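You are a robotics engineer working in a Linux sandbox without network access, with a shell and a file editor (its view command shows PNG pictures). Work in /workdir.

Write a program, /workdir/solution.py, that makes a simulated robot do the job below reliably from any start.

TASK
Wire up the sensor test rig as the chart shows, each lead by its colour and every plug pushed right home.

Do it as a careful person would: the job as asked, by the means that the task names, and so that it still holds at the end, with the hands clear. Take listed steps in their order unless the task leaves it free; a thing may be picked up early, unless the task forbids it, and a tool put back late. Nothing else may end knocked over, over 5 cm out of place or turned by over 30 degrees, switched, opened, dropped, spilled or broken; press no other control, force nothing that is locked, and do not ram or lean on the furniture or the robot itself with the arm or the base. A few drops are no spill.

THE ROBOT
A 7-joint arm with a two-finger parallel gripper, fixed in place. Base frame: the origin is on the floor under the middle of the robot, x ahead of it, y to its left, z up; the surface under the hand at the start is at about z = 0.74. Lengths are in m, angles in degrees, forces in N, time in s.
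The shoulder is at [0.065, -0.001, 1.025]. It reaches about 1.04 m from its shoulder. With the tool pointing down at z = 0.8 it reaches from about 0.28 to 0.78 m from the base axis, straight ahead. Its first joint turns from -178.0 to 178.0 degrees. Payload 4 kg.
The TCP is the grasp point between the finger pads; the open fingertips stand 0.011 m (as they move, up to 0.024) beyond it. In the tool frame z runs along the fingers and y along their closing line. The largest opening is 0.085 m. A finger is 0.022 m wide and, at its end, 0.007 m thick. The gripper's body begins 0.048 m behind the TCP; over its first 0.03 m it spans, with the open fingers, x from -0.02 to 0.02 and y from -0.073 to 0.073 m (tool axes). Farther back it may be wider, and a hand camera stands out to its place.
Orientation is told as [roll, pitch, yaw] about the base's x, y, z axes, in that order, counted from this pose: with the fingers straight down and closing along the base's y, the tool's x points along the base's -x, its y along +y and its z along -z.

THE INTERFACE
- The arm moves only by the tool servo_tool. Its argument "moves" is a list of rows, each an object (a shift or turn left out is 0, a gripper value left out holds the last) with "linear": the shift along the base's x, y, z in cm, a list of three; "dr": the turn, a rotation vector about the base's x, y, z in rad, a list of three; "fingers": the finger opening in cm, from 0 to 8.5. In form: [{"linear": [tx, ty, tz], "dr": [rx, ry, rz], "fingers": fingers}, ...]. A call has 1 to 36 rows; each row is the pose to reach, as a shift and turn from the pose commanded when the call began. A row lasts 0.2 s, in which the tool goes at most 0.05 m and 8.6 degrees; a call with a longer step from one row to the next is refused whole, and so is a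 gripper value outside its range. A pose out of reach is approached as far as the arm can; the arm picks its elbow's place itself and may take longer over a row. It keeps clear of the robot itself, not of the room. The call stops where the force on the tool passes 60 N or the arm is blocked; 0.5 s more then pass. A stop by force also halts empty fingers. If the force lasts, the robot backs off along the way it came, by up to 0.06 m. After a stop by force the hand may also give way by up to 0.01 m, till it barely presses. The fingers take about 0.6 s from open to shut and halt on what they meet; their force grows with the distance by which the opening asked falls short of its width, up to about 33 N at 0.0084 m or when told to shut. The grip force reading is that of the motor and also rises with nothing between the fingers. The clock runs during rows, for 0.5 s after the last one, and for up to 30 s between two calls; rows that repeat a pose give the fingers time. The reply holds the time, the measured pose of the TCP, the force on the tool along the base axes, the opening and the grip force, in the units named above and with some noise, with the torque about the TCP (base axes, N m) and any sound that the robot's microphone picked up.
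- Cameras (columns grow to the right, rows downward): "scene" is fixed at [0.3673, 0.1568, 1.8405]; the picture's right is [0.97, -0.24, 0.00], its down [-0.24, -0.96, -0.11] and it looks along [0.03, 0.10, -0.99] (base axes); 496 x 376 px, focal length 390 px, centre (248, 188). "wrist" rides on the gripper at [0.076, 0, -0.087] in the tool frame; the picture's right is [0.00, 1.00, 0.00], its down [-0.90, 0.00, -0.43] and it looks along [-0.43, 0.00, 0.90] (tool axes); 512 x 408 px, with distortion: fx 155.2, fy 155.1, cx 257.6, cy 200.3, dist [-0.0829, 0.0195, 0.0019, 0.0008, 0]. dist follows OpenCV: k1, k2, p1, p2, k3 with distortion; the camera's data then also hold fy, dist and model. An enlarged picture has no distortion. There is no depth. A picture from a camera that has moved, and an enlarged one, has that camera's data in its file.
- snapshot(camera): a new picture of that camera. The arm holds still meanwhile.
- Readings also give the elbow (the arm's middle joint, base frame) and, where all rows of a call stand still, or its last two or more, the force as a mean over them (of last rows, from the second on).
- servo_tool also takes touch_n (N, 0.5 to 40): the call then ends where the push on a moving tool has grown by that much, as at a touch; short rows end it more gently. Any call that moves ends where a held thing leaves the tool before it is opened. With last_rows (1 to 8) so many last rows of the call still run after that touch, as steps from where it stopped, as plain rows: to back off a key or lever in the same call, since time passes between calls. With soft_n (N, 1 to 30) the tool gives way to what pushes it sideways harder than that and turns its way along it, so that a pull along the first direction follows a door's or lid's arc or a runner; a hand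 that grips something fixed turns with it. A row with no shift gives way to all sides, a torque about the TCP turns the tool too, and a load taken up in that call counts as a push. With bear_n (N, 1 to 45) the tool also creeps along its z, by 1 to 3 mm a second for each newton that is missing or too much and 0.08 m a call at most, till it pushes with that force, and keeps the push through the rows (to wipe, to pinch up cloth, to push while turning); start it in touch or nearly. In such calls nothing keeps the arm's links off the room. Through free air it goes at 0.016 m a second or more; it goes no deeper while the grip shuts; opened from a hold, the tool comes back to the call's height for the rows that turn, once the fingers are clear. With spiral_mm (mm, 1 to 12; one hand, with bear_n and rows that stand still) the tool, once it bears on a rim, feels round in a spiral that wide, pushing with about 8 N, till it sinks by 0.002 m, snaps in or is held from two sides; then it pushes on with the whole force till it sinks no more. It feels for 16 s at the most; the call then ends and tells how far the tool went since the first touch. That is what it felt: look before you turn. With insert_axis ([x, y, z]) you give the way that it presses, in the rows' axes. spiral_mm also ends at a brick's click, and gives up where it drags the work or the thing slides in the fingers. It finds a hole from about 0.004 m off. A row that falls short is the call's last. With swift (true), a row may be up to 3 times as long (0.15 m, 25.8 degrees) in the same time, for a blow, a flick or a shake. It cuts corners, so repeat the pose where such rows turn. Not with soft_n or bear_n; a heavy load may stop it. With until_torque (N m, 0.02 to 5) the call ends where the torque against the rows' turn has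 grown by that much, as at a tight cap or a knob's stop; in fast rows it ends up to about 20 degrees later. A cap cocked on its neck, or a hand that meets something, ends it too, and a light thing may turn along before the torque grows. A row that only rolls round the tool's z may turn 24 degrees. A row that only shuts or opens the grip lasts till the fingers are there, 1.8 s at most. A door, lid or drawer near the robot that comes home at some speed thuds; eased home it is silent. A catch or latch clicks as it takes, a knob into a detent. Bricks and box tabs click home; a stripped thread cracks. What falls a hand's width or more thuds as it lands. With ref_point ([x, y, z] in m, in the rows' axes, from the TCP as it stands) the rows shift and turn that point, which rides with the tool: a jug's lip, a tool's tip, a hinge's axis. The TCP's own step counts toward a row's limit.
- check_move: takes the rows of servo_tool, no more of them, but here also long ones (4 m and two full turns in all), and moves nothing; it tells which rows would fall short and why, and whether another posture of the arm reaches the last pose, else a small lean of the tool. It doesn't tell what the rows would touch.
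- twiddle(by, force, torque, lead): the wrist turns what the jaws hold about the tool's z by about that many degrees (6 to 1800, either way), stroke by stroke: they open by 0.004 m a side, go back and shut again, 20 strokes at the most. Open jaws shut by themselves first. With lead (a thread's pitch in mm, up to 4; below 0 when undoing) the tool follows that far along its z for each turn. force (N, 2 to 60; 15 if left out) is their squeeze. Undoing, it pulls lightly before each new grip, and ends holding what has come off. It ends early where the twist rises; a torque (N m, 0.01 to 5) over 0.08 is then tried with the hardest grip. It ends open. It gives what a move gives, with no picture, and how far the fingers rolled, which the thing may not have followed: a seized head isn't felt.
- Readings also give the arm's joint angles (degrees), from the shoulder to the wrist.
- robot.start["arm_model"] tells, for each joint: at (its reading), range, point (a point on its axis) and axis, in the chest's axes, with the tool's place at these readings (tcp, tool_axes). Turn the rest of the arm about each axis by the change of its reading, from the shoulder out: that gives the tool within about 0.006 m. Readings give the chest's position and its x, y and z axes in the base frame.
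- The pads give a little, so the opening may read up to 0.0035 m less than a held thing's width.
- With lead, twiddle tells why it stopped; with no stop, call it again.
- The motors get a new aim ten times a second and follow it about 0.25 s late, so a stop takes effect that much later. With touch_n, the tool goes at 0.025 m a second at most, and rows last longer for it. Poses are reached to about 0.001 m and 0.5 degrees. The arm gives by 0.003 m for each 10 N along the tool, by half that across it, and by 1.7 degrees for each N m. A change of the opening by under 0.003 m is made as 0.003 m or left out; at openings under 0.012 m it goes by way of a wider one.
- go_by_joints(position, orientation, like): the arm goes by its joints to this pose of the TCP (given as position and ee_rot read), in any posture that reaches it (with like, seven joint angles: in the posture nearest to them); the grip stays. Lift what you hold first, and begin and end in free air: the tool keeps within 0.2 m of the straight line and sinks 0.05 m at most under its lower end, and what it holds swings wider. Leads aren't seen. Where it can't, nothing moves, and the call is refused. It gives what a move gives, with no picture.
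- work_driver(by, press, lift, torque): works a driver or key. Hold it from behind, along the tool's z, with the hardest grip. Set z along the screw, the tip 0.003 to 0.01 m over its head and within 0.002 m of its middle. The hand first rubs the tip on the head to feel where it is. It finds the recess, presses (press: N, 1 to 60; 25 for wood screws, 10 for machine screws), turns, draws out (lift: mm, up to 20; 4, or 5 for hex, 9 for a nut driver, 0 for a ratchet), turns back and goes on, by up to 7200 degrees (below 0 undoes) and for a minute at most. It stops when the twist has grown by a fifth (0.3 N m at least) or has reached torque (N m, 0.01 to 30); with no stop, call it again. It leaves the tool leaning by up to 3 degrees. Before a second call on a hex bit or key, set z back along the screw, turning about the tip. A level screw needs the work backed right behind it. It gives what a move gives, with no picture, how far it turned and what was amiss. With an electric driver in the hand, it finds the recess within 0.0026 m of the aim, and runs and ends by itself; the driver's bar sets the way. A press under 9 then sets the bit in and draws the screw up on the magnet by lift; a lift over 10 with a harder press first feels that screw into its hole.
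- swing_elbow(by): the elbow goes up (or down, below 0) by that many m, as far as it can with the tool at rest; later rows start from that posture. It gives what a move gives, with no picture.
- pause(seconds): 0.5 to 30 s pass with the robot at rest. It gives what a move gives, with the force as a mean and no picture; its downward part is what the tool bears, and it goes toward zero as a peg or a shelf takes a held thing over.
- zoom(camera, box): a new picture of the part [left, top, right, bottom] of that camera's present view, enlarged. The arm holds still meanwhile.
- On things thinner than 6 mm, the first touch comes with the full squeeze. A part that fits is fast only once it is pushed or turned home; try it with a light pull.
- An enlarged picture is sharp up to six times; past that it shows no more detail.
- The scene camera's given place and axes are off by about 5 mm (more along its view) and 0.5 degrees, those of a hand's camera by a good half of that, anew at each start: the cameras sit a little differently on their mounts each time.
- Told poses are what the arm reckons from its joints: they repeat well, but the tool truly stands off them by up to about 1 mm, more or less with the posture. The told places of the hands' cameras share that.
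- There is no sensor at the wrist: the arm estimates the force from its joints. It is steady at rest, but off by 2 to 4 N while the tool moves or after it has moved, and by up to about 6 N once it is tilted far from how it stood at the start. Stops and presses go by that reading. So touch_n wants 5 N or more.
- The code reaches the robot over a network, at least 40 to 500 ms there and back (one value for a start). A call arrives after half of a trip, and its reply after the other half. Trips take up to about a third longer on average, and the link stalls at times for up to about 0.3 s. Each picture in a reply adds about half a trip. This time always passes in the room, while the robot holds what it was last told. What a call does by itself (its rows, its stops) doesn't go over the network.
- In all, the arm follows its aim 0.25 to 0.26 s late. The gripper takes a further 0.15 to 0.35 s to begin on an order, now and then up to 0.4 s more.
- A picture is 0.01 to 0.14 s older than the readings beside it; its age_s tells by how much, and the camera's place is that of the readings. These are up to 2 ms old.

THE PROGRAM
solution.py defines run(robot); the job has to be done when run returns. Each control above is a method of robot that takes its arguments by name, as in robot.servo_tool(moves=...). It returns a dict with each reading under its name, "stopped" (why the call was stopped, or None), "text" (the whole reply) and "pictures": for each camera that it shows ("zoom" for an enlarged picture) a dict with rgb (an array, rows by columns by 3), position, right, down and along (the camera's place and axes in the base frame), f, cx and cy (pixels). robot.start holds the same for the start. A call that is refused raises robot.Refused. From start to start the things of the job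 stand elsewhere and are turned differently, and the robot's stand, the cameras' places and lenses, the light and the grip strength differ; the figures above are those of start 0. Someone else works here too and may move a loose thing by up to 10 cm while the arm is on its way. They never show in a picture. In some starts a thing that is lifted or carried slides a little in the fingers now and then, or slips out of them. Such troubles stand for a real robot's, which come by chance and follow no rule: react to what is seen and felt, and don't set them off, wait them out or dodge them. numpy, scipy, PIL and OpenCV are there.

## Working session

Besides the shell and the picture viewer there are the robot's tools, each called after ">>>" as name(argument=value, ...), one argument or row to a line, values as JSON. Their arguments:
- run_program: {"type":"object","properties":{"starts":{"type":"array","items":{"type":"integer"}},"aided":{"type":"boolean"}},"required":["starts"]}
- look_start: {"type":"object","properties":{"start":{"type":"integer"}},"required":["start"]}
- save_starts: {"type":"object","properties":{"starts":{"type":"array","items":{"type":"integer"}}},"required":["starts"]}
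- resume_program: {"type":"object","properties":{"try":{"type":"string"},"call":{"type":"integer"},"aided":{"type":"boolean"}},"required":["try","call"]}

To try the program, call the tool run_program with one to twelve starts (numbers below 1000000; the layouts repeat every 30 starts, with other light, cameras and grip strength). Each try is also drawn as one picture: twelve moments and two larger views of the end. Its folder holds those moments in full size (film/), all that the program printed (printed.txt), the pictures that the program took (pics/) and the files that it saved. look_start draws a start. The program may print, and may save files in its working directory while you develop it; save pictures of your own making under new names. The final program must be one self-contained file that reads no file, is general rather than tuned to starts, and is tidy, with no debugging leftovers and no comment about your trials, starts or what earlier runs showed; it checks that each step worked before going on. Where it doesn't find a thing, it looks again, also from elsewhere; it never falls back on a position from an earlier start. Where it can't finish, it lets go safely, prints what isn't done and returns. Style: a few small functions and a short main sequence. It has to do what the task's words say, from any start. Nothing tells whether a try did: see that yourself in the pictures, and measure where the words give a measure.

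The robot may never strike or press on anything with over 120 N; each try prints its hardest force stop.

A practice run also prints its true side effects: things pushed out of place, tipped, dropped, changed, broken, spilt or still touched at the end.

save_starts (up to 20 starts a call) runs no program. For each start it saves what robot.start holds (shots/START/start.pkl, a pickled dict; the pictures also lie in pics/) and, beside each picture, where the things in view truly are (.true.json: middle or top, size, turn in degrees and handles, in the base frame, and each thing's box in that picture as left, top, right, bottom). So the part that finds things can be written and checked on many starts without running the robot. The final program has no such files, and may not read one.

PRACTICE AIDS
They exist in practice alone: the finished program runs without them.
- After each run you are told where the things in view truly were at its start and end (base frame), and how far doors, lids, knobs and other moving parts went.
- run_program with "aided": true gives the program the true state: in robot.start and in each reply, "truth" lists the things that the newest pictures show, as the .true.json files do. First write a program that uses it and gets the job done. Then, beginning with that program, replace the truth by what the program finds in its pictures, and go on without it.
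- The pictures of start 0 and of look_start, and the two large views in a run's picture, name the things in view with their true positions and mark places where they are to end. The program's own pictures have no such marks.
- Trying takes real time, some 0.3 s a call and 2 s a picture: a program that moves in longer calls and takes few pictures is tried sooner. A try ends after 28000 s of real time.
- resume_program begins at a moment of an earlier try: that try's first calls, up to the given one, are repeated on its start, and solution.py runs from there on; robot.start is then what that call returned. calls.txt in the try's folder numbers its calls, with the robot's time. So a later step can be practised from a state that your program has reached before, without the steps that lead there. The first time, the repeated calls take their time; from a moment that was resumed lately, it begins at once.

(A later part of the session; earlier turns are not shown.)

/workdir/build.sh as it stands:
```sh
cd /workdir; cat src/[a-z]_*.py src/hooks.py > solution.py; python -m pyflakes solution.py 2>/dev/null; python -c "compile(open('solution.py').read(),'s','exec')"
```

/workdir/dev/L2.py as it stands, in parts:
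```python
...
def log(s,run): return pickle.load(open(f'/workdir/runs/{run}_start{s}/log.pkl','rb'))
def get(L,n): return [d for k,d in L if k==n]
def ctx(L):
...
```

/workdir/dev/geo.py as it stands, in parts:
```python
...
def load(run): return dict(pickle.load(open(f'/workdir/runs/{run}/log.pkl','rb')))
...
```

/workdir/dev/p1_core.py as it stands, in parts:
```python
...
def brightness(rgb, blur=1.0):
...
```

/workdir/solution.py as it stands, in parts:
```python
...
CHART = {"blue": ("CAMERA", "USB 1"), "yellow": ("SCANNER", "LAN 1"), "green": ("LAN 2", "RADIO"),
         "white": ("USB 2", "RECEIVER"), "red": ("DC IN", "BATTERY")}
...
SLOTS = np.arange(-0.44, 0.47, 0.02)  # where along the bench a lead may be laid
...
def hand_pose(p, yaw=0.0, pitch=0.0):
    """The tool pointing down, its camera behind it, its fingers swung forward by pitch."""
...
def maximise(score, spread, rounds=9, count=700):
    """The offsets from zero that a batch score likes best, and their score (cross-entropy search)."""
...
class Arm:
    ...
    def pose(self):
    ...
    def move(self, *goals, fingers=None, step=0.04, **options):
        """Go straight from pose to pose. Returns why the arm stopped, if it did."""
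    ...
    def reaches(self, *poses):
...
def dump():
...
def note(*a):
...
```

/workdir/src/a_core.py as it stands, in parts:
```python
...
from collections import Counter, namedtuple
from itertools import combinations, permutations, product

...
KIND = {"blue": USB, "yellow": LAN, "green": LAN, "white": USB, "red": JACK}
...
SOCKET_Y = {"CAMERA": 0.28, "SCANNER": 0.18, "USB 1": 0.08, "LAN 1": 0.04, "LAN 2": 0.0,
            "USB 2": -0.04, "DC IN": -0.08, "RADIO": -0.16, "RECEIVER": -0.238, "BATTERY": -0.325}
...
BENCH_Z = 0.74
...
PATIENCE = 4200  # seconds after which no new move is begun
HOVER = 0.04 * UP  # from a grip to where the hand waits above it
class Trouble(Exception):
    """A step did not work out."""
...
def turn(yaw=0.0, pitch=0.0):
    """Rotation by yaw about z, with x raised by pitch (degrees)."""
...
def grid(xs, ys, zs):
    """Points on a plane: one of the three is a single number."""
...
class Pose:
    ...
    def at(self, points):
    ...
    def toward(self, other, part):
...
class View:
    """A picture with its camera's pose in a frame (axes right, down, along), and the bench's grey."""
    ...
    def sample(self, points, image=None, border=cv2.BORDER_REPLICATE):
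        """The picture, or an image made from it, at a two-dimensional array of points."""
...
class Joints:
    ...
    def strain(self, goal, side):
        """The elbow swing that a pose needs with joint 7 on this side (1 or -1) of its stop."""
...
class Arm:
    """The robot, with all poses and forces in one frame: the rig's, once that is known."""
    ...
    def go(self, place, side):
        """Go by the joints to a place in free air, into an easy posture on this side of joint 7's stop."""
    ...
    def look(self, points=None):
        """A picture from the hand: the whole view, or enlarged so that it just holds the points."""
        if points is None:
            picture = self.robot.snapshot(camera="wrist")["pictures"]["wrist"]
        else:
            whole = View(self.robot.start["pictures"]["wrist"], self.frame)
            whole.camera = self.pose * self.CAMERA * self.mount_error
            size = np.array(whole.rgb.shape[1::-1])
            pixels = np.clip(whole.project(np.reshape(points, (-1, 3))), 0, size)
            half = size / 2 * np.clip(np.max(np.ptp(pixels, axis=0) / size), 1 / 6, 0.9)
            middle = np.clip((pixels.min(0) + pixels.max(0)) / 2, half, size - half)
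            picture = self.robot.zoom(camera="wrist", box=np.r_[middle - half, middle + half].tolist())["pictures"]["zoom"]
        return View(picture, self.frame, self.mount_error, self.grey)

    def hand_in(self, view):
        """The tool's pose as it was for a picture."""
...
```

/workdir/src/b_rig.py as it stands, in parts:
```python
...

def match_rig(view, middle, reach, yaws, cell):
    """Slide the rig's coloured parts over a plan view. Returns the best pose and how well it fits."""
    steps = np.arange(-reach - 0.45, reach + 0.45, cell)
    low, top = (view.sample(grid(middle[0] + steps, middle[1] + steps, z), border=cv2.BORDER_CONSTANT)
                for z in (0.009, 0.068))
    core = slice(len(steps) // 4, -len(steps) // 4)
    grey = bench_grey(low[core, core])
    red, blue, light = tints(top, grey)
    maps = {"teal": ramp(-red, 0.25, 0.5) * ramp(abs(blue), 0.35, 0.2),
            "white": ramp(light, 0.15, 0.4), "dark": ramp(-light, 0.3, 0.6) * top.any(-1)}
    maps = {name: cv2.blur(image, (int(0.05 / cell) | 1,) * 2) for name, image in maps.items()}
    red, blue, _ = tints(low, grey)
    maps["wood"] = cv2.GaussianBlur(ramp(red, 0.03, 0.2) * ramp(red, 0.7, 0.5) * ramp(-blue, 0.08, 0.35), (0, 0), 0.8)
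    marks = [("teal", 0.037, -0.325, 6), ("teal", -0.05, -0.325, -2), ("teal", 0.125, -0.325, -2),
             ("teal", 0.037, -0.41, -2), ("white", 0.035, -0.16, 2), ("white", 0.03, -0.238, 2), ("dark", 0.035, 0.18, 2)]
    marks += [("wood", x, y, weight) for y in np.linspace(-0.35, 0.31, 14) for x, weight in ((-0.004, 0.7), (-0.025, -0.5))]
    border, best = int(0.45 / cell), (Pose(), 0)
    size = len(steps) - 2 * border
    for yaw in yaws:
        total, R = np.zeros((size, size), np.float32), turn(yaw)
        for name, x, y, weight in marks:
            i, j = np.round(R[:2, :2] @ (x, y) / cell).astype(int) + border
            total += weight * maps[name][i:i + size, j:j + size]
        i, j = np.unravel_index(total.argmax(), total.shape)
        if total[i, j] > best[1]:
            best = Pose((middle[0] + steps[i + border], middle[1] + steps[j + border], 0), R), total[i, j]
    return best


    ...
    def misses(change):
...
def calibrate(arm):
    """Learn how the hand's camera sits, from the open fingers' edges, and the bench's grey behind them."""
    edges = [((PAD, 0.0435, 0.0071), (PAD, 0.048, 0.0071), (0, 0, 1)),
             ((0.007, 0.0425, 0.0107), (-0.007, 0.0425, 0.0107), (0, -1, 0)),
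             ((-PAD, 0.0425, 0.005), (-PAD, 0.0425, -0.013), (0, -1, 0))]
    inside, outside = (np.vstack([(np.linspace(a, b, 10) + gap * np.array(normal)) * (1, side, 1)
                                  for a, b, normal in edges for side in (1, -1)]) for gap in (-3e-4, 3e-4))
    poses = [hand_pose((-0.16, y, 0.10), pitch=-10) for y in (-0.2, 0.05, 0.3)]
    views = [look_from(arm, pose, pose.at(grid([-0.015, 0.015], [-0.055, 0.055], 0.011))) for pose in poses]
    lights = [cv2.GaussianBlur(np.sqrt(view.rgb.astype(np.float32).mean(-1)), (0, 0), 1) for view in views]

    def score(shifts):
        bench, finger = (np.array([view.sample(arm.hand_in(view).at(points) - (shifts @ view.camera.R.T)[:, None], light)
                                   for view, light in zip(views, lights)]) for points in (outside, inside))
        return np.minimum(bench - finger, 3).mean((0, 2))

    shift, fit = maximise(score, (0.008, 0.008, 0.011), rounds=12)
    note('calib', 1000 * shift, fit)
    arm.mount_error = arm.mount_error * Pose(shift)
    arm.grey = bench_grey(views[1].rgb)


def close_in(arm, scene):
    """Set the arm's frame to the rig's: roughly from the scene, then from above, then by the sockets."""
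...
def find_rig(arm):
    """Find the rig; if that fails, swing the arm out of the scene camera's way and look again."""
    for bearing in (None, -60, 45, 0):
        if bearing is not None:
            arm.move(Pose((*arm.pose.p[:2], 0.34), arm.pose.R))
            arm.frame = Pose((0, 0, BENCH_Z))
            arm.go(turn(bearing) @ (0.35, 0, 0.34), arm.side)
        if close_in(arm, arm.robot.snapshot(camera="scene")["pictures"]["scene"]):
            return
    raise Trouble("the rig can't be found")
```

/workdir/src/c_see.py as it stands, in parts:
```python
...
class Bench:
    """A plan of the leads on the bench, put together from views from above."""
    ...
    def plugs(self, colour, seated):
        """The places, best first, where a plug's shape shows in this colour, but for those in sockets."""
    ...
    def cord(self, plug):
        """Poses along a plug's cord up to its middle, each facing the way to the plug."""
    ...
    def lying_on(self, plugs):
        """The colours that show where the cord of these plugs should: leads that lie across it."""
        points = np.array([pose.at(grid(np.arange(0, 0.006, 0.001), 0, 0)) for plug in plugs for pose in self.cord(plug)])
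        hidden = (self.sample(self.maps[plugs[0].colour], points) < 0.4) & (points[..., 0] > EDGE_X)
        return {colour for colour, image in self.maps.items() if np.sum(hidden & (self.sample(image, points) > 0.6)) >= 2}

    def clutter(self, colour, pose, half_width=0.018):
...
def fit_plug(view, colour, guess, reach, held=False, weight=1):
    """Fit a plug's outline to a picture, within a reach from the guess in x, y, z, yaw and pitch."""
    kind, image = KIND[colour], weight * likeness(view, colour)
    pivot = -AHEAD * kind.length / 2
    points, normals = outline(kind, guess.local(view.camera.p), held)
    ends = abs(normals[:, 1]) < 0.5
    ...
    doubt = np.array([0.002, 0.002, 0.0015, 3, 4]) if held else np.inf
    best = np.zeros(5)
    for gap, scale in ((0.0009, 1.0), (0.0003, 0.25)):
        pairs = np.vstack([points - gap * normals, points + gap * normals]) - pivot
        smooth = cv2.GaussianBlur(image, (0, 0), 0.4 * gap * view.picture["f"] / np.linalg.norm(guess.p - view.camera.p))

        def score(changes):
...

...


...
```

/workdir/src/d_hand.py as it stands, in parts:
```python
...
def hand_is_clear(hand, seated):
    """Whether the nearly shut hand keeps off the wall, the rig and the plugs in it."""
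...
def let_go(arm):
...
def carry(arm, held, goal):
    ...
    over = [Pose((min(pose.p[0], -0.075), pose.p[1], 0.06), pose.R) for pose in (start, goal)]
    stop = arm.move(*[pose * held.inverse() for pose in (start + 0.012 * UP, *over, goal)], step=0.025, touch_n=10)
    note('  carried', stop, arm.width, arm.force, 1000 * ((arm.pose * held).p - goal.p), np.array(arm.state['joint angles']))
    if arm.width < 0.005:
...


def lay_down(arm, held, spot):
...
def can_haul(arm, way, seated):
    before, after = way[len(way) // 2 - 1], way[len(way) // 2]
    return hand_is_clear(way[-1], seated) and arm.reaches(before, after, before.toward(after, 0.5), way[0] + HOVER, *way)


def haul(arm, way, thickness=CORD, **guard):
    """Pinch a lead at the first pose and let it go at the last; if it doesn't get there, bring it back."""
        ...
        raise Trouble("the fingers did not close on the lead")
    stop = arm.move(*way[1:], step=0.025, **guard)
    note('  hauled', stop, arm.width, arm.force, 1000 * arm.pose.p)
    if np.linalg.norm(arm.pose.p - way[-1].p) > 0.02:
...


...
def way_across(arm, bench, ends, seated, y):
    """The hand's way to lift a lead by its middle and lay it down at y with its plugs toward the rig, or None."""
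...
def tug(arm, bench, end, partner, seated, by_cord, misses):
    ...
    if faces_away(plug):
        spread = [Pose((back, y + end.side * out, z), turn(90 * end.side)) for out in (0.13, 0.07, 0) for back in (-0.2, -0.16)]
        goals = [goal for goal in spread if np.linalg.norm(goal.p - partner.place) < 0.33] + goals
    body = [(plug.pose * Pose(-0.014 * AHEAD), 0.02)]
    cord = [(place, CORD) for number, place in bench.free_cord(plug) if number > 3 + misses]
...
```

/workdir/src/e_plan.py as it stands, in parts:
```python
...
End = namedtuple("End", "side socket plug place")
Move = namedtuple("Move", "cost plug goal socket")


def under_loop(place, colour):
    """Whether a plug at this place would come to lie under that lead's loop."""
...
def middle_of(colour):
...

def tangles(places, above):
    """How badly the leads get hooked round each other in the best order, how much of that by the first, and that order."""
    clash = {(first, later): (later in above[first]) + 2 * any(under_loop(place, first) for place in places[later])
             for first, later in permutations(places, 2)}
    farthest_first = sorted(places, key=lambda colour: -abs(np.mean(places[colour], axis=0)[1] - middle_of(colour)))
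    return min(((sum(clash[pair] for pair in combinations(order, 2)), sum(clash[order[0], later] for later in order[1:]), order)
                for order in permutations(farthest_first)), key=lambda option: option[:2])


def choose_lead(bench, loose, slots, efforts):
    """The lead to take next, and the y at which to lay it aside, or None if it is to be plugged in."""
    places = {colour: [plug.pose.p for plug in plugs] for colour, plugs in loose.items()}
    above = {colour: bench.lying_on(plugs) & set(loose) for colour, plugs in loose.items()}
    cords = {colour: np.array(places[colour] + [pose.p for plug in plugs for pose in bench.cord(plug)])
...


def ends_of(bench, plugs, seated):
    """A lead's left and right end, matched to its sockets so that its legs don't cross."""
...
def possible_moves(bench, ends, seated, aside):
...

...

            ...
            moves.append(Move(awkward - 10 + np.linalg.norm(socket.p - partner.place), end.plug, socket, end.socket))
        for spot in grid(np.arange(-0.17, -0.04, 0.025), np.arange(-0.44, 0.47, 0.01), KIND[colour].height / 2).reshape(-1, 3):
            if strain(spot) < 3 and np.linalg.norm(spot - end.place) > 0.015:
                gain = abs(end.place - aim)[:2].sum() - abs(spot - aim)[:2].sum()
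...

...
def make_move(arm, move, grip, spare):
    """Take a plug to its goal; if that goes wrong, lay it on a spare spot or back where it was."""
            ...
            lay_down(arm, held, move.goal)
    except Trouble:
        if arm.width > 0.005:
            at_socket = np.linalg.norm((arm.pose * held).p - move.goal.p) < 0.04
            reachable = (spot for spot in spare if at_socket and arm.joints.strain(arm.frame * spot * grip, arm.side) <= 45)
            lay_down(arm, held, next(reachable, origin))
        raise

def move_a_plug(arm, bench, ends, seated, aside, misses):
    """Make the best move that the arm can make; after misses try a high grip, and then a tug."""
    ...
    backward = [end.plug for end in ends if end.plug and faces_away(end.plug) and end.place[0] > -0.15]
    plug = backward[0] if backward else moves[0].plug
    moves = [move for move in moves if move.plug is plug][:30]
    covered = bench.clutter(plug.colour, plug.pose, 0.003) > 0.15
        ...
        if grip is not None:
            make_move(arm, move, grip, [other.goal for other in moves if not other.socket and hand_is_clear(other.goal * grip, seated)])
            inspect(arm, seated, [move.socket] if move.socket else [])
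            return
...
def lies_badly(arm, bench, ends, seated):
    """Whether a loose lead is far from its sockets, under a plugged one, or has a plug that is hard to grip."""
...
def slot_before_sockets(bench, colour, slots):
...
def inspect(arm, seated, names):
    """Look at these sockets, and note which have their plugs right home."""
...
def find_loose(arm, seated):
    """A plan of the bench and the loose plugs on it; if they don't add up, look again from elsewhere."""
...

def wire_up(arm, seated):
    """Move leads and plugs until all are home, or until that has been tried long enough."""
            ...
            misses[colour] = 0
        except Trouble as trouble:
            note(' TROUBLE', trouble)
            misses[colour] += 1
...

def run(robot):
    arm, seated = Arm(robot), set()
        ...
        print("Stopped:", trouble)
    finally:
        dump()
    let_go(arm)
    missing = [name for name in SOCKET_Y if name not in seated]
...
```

```bash
cd /workdir; python - <<'E'
p='src/e_plan.py'; s=open(p).read()
old=s[s.index('def tangles('):s.index('def choose_lead(')]
new='''def tangles(places, above):
    """How badly the leads get hooked round each other in the best order, the first lead's share, and that order."""
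    clash = {(first, later): (later in above[first]) + 2 * any(under_loop(place, first) for place in places[later])
             for first, later in permutations(places, 2)}

    def harm(order):
        return sum(clash[pair] for pair in combinations(order, 2)), sum(clash[order[0], later] for later in order[1:])

    order = min(permutations(places), key=harm)
    return *harm(order), order


'''
s=s.replace(old,new)
old=s[s.index('def wire_up('):s.index('def run(')]
new='''def next_step(arm, bench, loose, seated, slots, tally):
    """The lead to work on, its ends, the y to lay it aside at (or None), and a way to lift it across (or None)."""
    ends = {colour: ends_of(bench, plugs, seated) for colour, plugs in loose.items()}
    begun = [colour for colour in loose if seated.intersection(CHART[colour])]
    urgent = begun + [colour for colour in loose if any(map(faces_away, loose[colour]))]
    efforts = {colour: 0.3 * tally.lifts[colour] + (way_across(arm, bench, ends[colour], seated, 0.35) is None)
               for colour in loose if not begun and tally.lifts[colour] < 5 and tally.turns[colour] < 10}
    colour, aside = (urgent[0], None) if urgent else choose_lead(bench, loose, slots, efforts)
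    y = aside
    if colour in efforts and aside is None:
        if tally.misses[colour] % 5 == 2 or lies_badly(arm, bench, ends[colour], seated):
            y = slot_before_sockets(bench, colour, slots)
    note('LEAD', colour, aside is not None, y and round(y, 2))
    return colour, ends[colour], aside, None if y is None else way_across(arm, bench, ends[colour], seated, y)


def wire_up(arm, seated):
    """Move leads and plugs until all are home, or until that has been tried long enough."""
    slots = [y for y in SLOTS if arm.reaches(hand_pose((-0.075, y, 0.285)))]
    tally, current = Tally(Counter(), Counter(), Counter()), None
    while arm.state["time_s"] < PATIENCE:
        bench, loose = find_loose(arm, seated)
        loose = {colour: loose[colour] for colour in in_turn(loose, current) if tally.turns[colour] < 18}
        if not loose:
            return
        colour, ends, aside, way = next_step(arm, bench, loose, seated, slots, tally)
        current = colour if aside is None else None
        tally.turns[colour] += 1
        try:
            if way:
                tally.lifts[colour] += 1
                haul(arm, way)
            else:
                move_a_plug(arm, bench, ends, seated, aside, tally.misses[colour])
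            tally.misses[colour] = 0
        except Trouble as trouble:
            note(' TROUBLE', trouble)
            tally.misses[colour] += 1
            let_go(arm)


'''
s=s.replace(old,new)
s=s.replace('''def tangles(''','''def in_turn(loose, current):
    """The order of the leads where no tangle decides it: the current one, then the farthest from their sockets."""
    def distance(colour):
        return abs(np.mean([plug.pose.p[1] for plug in loose[colour]]) - middle_of(colour))

    return sorted(loose, key=lambda colour: (colour != current, -distance(colour)))


def tangles(''')
s=s.replace('''Move = namedtuple("Move", "cost plug goal socket")
''','''Move = namedtuple("Move", "cost plug goal socket")
Tally = namedtuple("Tally", "turns lifts misses")  # for each lead: steps, lifts, and failures in a row
''')
open(p,'w').write(s)

p='src/d_hand.py'; s=open(p).read()
s=s.replace("    stop = arm.move(*[pose * held","    arm.move(*[pose * held").replace("note('  carried', stop,","note('  carried', arm.state['stopped'],")
s=s.replace("    stop = arm.move(*way[1:]","    arm.move(*way[1:]").replace("note('  hauled', stop,","note('  hauled', arm.state['stopped'],")
open(p,'w').write(s)
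p='src/b_rig.py'; s=open(p).read()
s=s.replace("shift, fit = maximise(score, (0.008","shift, _ = maximise(score, (0.008").replace("note('calib', 1000 * shift, fit)","note('calib', 1000 * shift, _)")
open(p,'w').write(s)
E
cat > final.sh <<'E'
# clean build: no development hooks
cat /workdir/src/[a-z]_*.py | grep -vE '(^|[ :])(note|keep)\(' | python -c "
import sys
s=sys.stdin.read().replace('    finally:\n        dump()\n','').replace('except Trouble as trouble:\n            tally','except Trouble:\n            tally')
open(sys.argv[1],'w').write(s.rstrip()+'\n')" ${1:-/workdir/solution.py}
E
sh final.sh /tmp/final.py; python -m py_compile /tmp/final.py; python -m pyflakes /tmp/final.py 2>&1 | head; wc -l /tmp/final.py; awk 'length>120{print FILENAME": "FNR": "length}' /tmp/final.py; grep -nE "note|keep|dump|pickle" /tmp/final.py; python --version
```

```text
python3.13: No module named pyflakes
1102 /tmp/final.py
/tmp/final.py: 317: 123
/tmp/final.py: 376: 122
/tmp/final.py: 377: 124
/tmp/final.py: 450: 121
/tmp/final.py: 592: 122
/tmp/final.py: 594: 122
/tmp/final.py: 643: 121
/tmp/final.py: 806: 121
/tmp/final.py: 850: 128
/tmp/final.py: 952: 127
/tmp/final.py: 983: 124
/tmp/final.py: 999: 136
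346:    if abs(wrap(goal.yaw - arm.pose.yaw)) > 110:  # turn the way round that keeps off joint 7's stop
671:    """The tool's pose in a plug's frame. A high grip keeps the fingertips above cords beside the plug."""
677:    """Whether the nearly shut hand keeps off the wall, the rig and the plugs in it."""
1028:    """Look at these sockets, and note which have their plugs right home."""
Python 3.13.15
```

```bash
cd /workdir; python - <<'E'
def sub(p,pairs):
    s=open(p).read()
    for a,b in pairs:
        assert s.count(a)==1,(p,a,s.count(a))
        s=s.replace(a,b)
    open(p,'w').write(s)
sub('src/a_core.py',[
('''            picture = self.robot.zoom(camera="wrist", box=np.r_[middle - half, middle + half].tolist())["pictures"]["zoom"]
''','''            box = np.r_[middle - half, middle + half].tolist()
            picture = self.robot.zoom(camera="wrist", box=box)["pictures"]["zoom"]
''')])
sub('src/b_rig.py',[
('''    marks = [("teal", 0.037, -0.325, 6), ("teal", -0.05, -0.325, -2), ("teal", 0.125, -0.325, -2),
             ("teal", 0.037, -0.41, -2), ("white", 0.035, -0.16, 2), ("white", 0.03, -0.238, 2), ("dark", 0.035, 0.18, 2)]
    marks += [("wood", x, y, weight) for y in np.linspace(-0.35, 0.31, 14) for x, weight in ((-0.004, 0.7), (-0.025, -0.5))]
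''',''),
('''        for name, x, y, weight in marks:''','''        for name, x, y, weight in MARKS:'''),
('''def match_rig(''','''# What shows where from above, with a weight: the battery, radio, receiver and scanner, and the board's front edge.
MARKS = [("teal", 0.037, -0.325, 6), ("teal", -0.05, -0.325, -2), ("teal", 0.125, -0.325, -2),
         ("teal", 0.037, -0.41, -2), ("white", 0.035, -0.16, 2), ("white", 0.03, -0.238, 2), ("dark", 0.035, 0.18, 2),
         *(("wood", x, y, weight) for y in np.linspace(-0.35, 0.31, 14)
           for x, weight in ((-0.004, 0.7), (-0.025, -0.5)))]


def match_rig('''),
('''        bench, finger = (np.array([view.sample(arm.hand_in(view).at(points) - (shifts @ view.camera.R.T)[:, None], light)
                                   for view, light in zip(views, lights)]) for points in (outside, inside))
        return np.minimum(bench - finger, 3).mean((0, 2))
''','''        def brightness(points):
            return np.array([view.sample(arm.hand_in(view).at(points) - (shifts @ view.camera.R.T)[:, None], light)
                             for view, light in zip(views, lights)])

        return np.minimum(brightness(outside) - brightness(inside), 3).mean((0, 2))
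'''),
('''    """Find the rig; if that fails, swing the arm out of the scene camera's way and look again."""
    for bearing in (None, -60, 45, 0):
        if bearing is not None:
            arm.move(Pose((*arm.pose.p[:2], 0.34), arm.pose.R))
            arm.frame = Pose((0, 0, BENCH_Z))
            arm.go(turn(bearing) @ (0.35, 0, 0.34), arm.side)
        if close_in(arm, arm.robot.snapshot(camera="scene")["pictures"]["scene"]):
            return
    raise Trouble("the rig can't be found")
''','''    """Whether the rig is found; after a failure, swing the arm out of the scene camera's way and look again."""
    for bearing in (None, -60, 45, 0):
        with suppress(Trouble, arm.robot.Refused):
            if bearing is not None:
                arm.move(Pose((*arm.pose.p[:2], 0.34), arm.pose.R))
                arm.frame = Pose((0, 0, BENCH_Z))
                arm.go(turn(bearing) @ (0.35, 0, 0.34), arm.side)
            if close_in(arm, arm.robot.snapshot(camera="scene")["pictures"]["scene"]):
                return True
    return False
''')])
sub('src/a_core.py',[('from itertools import','from contextlib import suppress\nfrom itertools import')])
sub('src/c_see.py',[
('''        points = np.array([pose.at(grid(np.arange(0, 0.006, 0.001), 0, 0)) for plug in plugs for pose in self.cord(plug)])
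''','''        stretch = grid(np.arange(0, 0.006, 0.001), 0, 0)
        points = np.array([pose.at(stretch) for plug in plugs for pose in self.cord(plug)])
'''),
('''        return {colour for colour, image in self.maps.items() if np.sum(hidden & (self.sample(image, points) > 0.6)) >= 2}
''','''        return {colour for colour in CHART if np.sum(hidden & (self.sample(self.maps[colour], points) > 0.6)) >= 2}
'''),
('''        smooth = cv2.GaussianBlur(image, (0, 0), 0.4 * gap * view.picture["f"] / np.linalg.norm(guess.p - view.camera.p))
''','''        smooth = cv2.GaussianBlur(image, (0, 0), 0.4 * gap * pixels_per_m)
'''),
('''    best = np.zeros(5)
''','''    pixels_per_m = view.picture["f"] / np.linalg.norm(guess.p - view.camera.p)
    best = np.zeros(5)
''')])
sub('src/d_hand.py',[
('''    before, after = way[len(way) // 2 - 1], way[len(way) // 2]
    return hand_is_clear(way[-1], seated) and arm.reaches(before, after, before.toward(after, 0.5), way[0] + HOVER, *way)
''','''    halfway = way[len(way) // 2 - 1].toward(way[len(way) // 2], 0.5)
    return hand_is_clear(way[-1], seated) and arm.reaches(halfway, way[0] + HOVER, *way)
'''),
('''        spread = [Pose((back, y + end.side * out, z), turn(90 * end.side)) for out in (0.13, 0.07, 0) for back in (-0.2, -0.16)]
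''','''        spread = [Pose((back, y + end.side * out, z), turn(90 * end.side))
                  for out in (0.13, 0.07, 0) for back in (-0.2, -0.16)]
''')])
s=open('src/e_plan.py').read()
sub('src/e_plan.py',[
('''        for spot in grid(np.arange(-0.17, -0.04, 0.025), np.arange(-0.44, 0.47, 0.01), KIND[colour].height / 2).reshape(-1, 3):
''','''        spots = grid(np.arange(-0.17, -0.04, 0.025), np.arange(-0.44, 0.47, 0.01), KIND[colour].height / 2)
        for spot in spots.reshape(-1, 3):
'''),
('''            reachable = (spot for spot in spare if at_socket and arm.joints.strain(arm.frame * spot * grip, arm.side) <= 45)
            lay_down(arm, held, next(reachable, origin))
''','''            reachable = (spot for spot in spare if arm.joints.strain(arm.frame * spot * grip, arm.side) <= 45)
            lay_down(arm, held, next(reachable, origin) if at_socket else origin)
'''),
('''            make_move(arm, move, grip, [other.goal for other in moves if not other.socket and hand_is_clear(other.goal * grip, seated)])
''','''            spare = [other.goal for other in moves if not other.socket and hand_is_clear(other.goal * grip, seated)]
            make_move(arm, move, grip, spare)
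'''),
('''    plug = backward[0] if backward else moves[0].plug
''','''    plug = (backward or [move.plug for move in moves] or [end.plug for end in ends if end.plug])[0]
'''),
(s[s.index('def run('):],'''def attempt(arm, seated):
    """Wire up what is left, then check every socket once more. Returns whether all plugs are home."""
    try:
        wire_up(arm, seated)
        inspect(arm, seated, SOCKET_Y)
        return len(seated) == len(SOCKET_Y)
    except (Trouble, arm.robot.Refused) as trouble:
        print("Interrupted:", trouble)
        return False
    finally:
        let_go(arm)
        dump()


def run(robot):
    arm, seated = Arm(robot), set()
    if not find_rig(arm):
        print("Not done: the rig can't be found, so nothing is plugged in.")
    elif any(attempt(arm, seated) for _ in range(3)):
        print("All ten plugs are home.")
    else:
        print("Not done:", ", ".join(name for name in SOCKET_Y if name not in seated) or "the last check")
''')])
E
sed -i "s/.replace('    finally:\\\\n        dump()\\\\n','')/.replace('        dump()\\\\n','')/" final.sh; cat final.sh; sh final.sh /tmp/final.py; python -m py_compile /tmp/final.py;  awk 'length>120{print FILENAME": "FNR": "length}' /tmp/final.py; tail -25 /tmp/final.py; sh build.sh
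cat > dev/smoke.py <<'E'
exec(open('/workdir/dev/L2.py').read())
class R: 
    Refused=KeyError
for s,run in ((32,'025'),(45,'025')):
    r=R(); r.start=pickle.load(open(f'/workdir/shots/{s%30}/start.pkl','rb')); arm=Arm(r)
    L=log(s,run); rig,me,grey=ctx(L); S=get(L,'survey'); arm.frame=rig
    print(match_rig(View(r.start['pictures']['scene'],Pose((0,0,BENCH_Z))),(0.45,0),0.6,np.arange(-120,120,1.5),0.004)[1])
    for k,seated,cur in ((0,set(),None),(6,{'DC IN','BATTERY'} if s==32 else set(),'white')):
        B=Bench([View(p,rig,me,grey) for p in S[k]['pics']])
        loose={c:B.plugs(c,seated)[:len(set(n)-seated)] for c,n in CHART.items()}; loose={c:v for c,v in loose.items() if v}
        loose={c:loose[c] for c in in_turn(loose,cur)}; t=time.time()
        c,ends,aside,way=next_step(arm,B,loose,seated,SLOTS,Tally(Counter(),Counter(),Counter()))
        print(s,k,list(loose),c,aside,way is not None,round(time.time()-t,1))
E
python dev/smoke.py
```

```text
# clean build: no development hooks
cat /workdir/src/[a-z]_*.py | grep -vE '(^|[ :])(note|keep)\(' | python -c "
import sys
s=sys.stdin.read().replace('        dump()\n','').replace('except Trouble as trouble:\n            tally','except Trouble:\n            tally')
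open(sys.argv[1],'w').write(s.rstrip()+'\n')" ${1:-/workdir/solution.py}
            tally.misses[colour] += 1
            let_go(arm)


def attempt(arm, seated):
    """Wire up what is left, then check every socket once more. Returns whether all plugs are home."""
    try:
        wire_up(arm, seated)
        inspect(arm, seated, SOCKET_Y)
        return len(seated) == len(SOCKET_Y)
    except (Trouble, arm.robot.Refused) as trouble:
        print("Interrupted:", trouble)
        return False
    finally:
        let_go(arm)


def run(robot):
    arm, seated = Arm(robot), set()
    if not find_rig(arm):
        print("Not done: the rig can't be found, so nothing is plugged in.")
    elif any(attempt(arm, seated) for _ in range(3)):
        print("All ten plugs are home.")
    else:
        print("Not done:", ", ".join(name for name in SOCKET_Y if name not in seated) or "the last check")
15.10593
32 0 ['blue', 'white', 'red', 'yellow', 'green'] red None False 0.5
32 6 ['white', 'green', 'blue', 'yellow'] green None True 0.4
12.5183115
45 0 ['white', 'blue', 'yellow', 'red', 'green'] blue 0.4600000000000008 False 1.3
45 6 ['white', 'blue', 'red', 'yellow', 'green'] white -0.23999999999999982 True 1.3
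```

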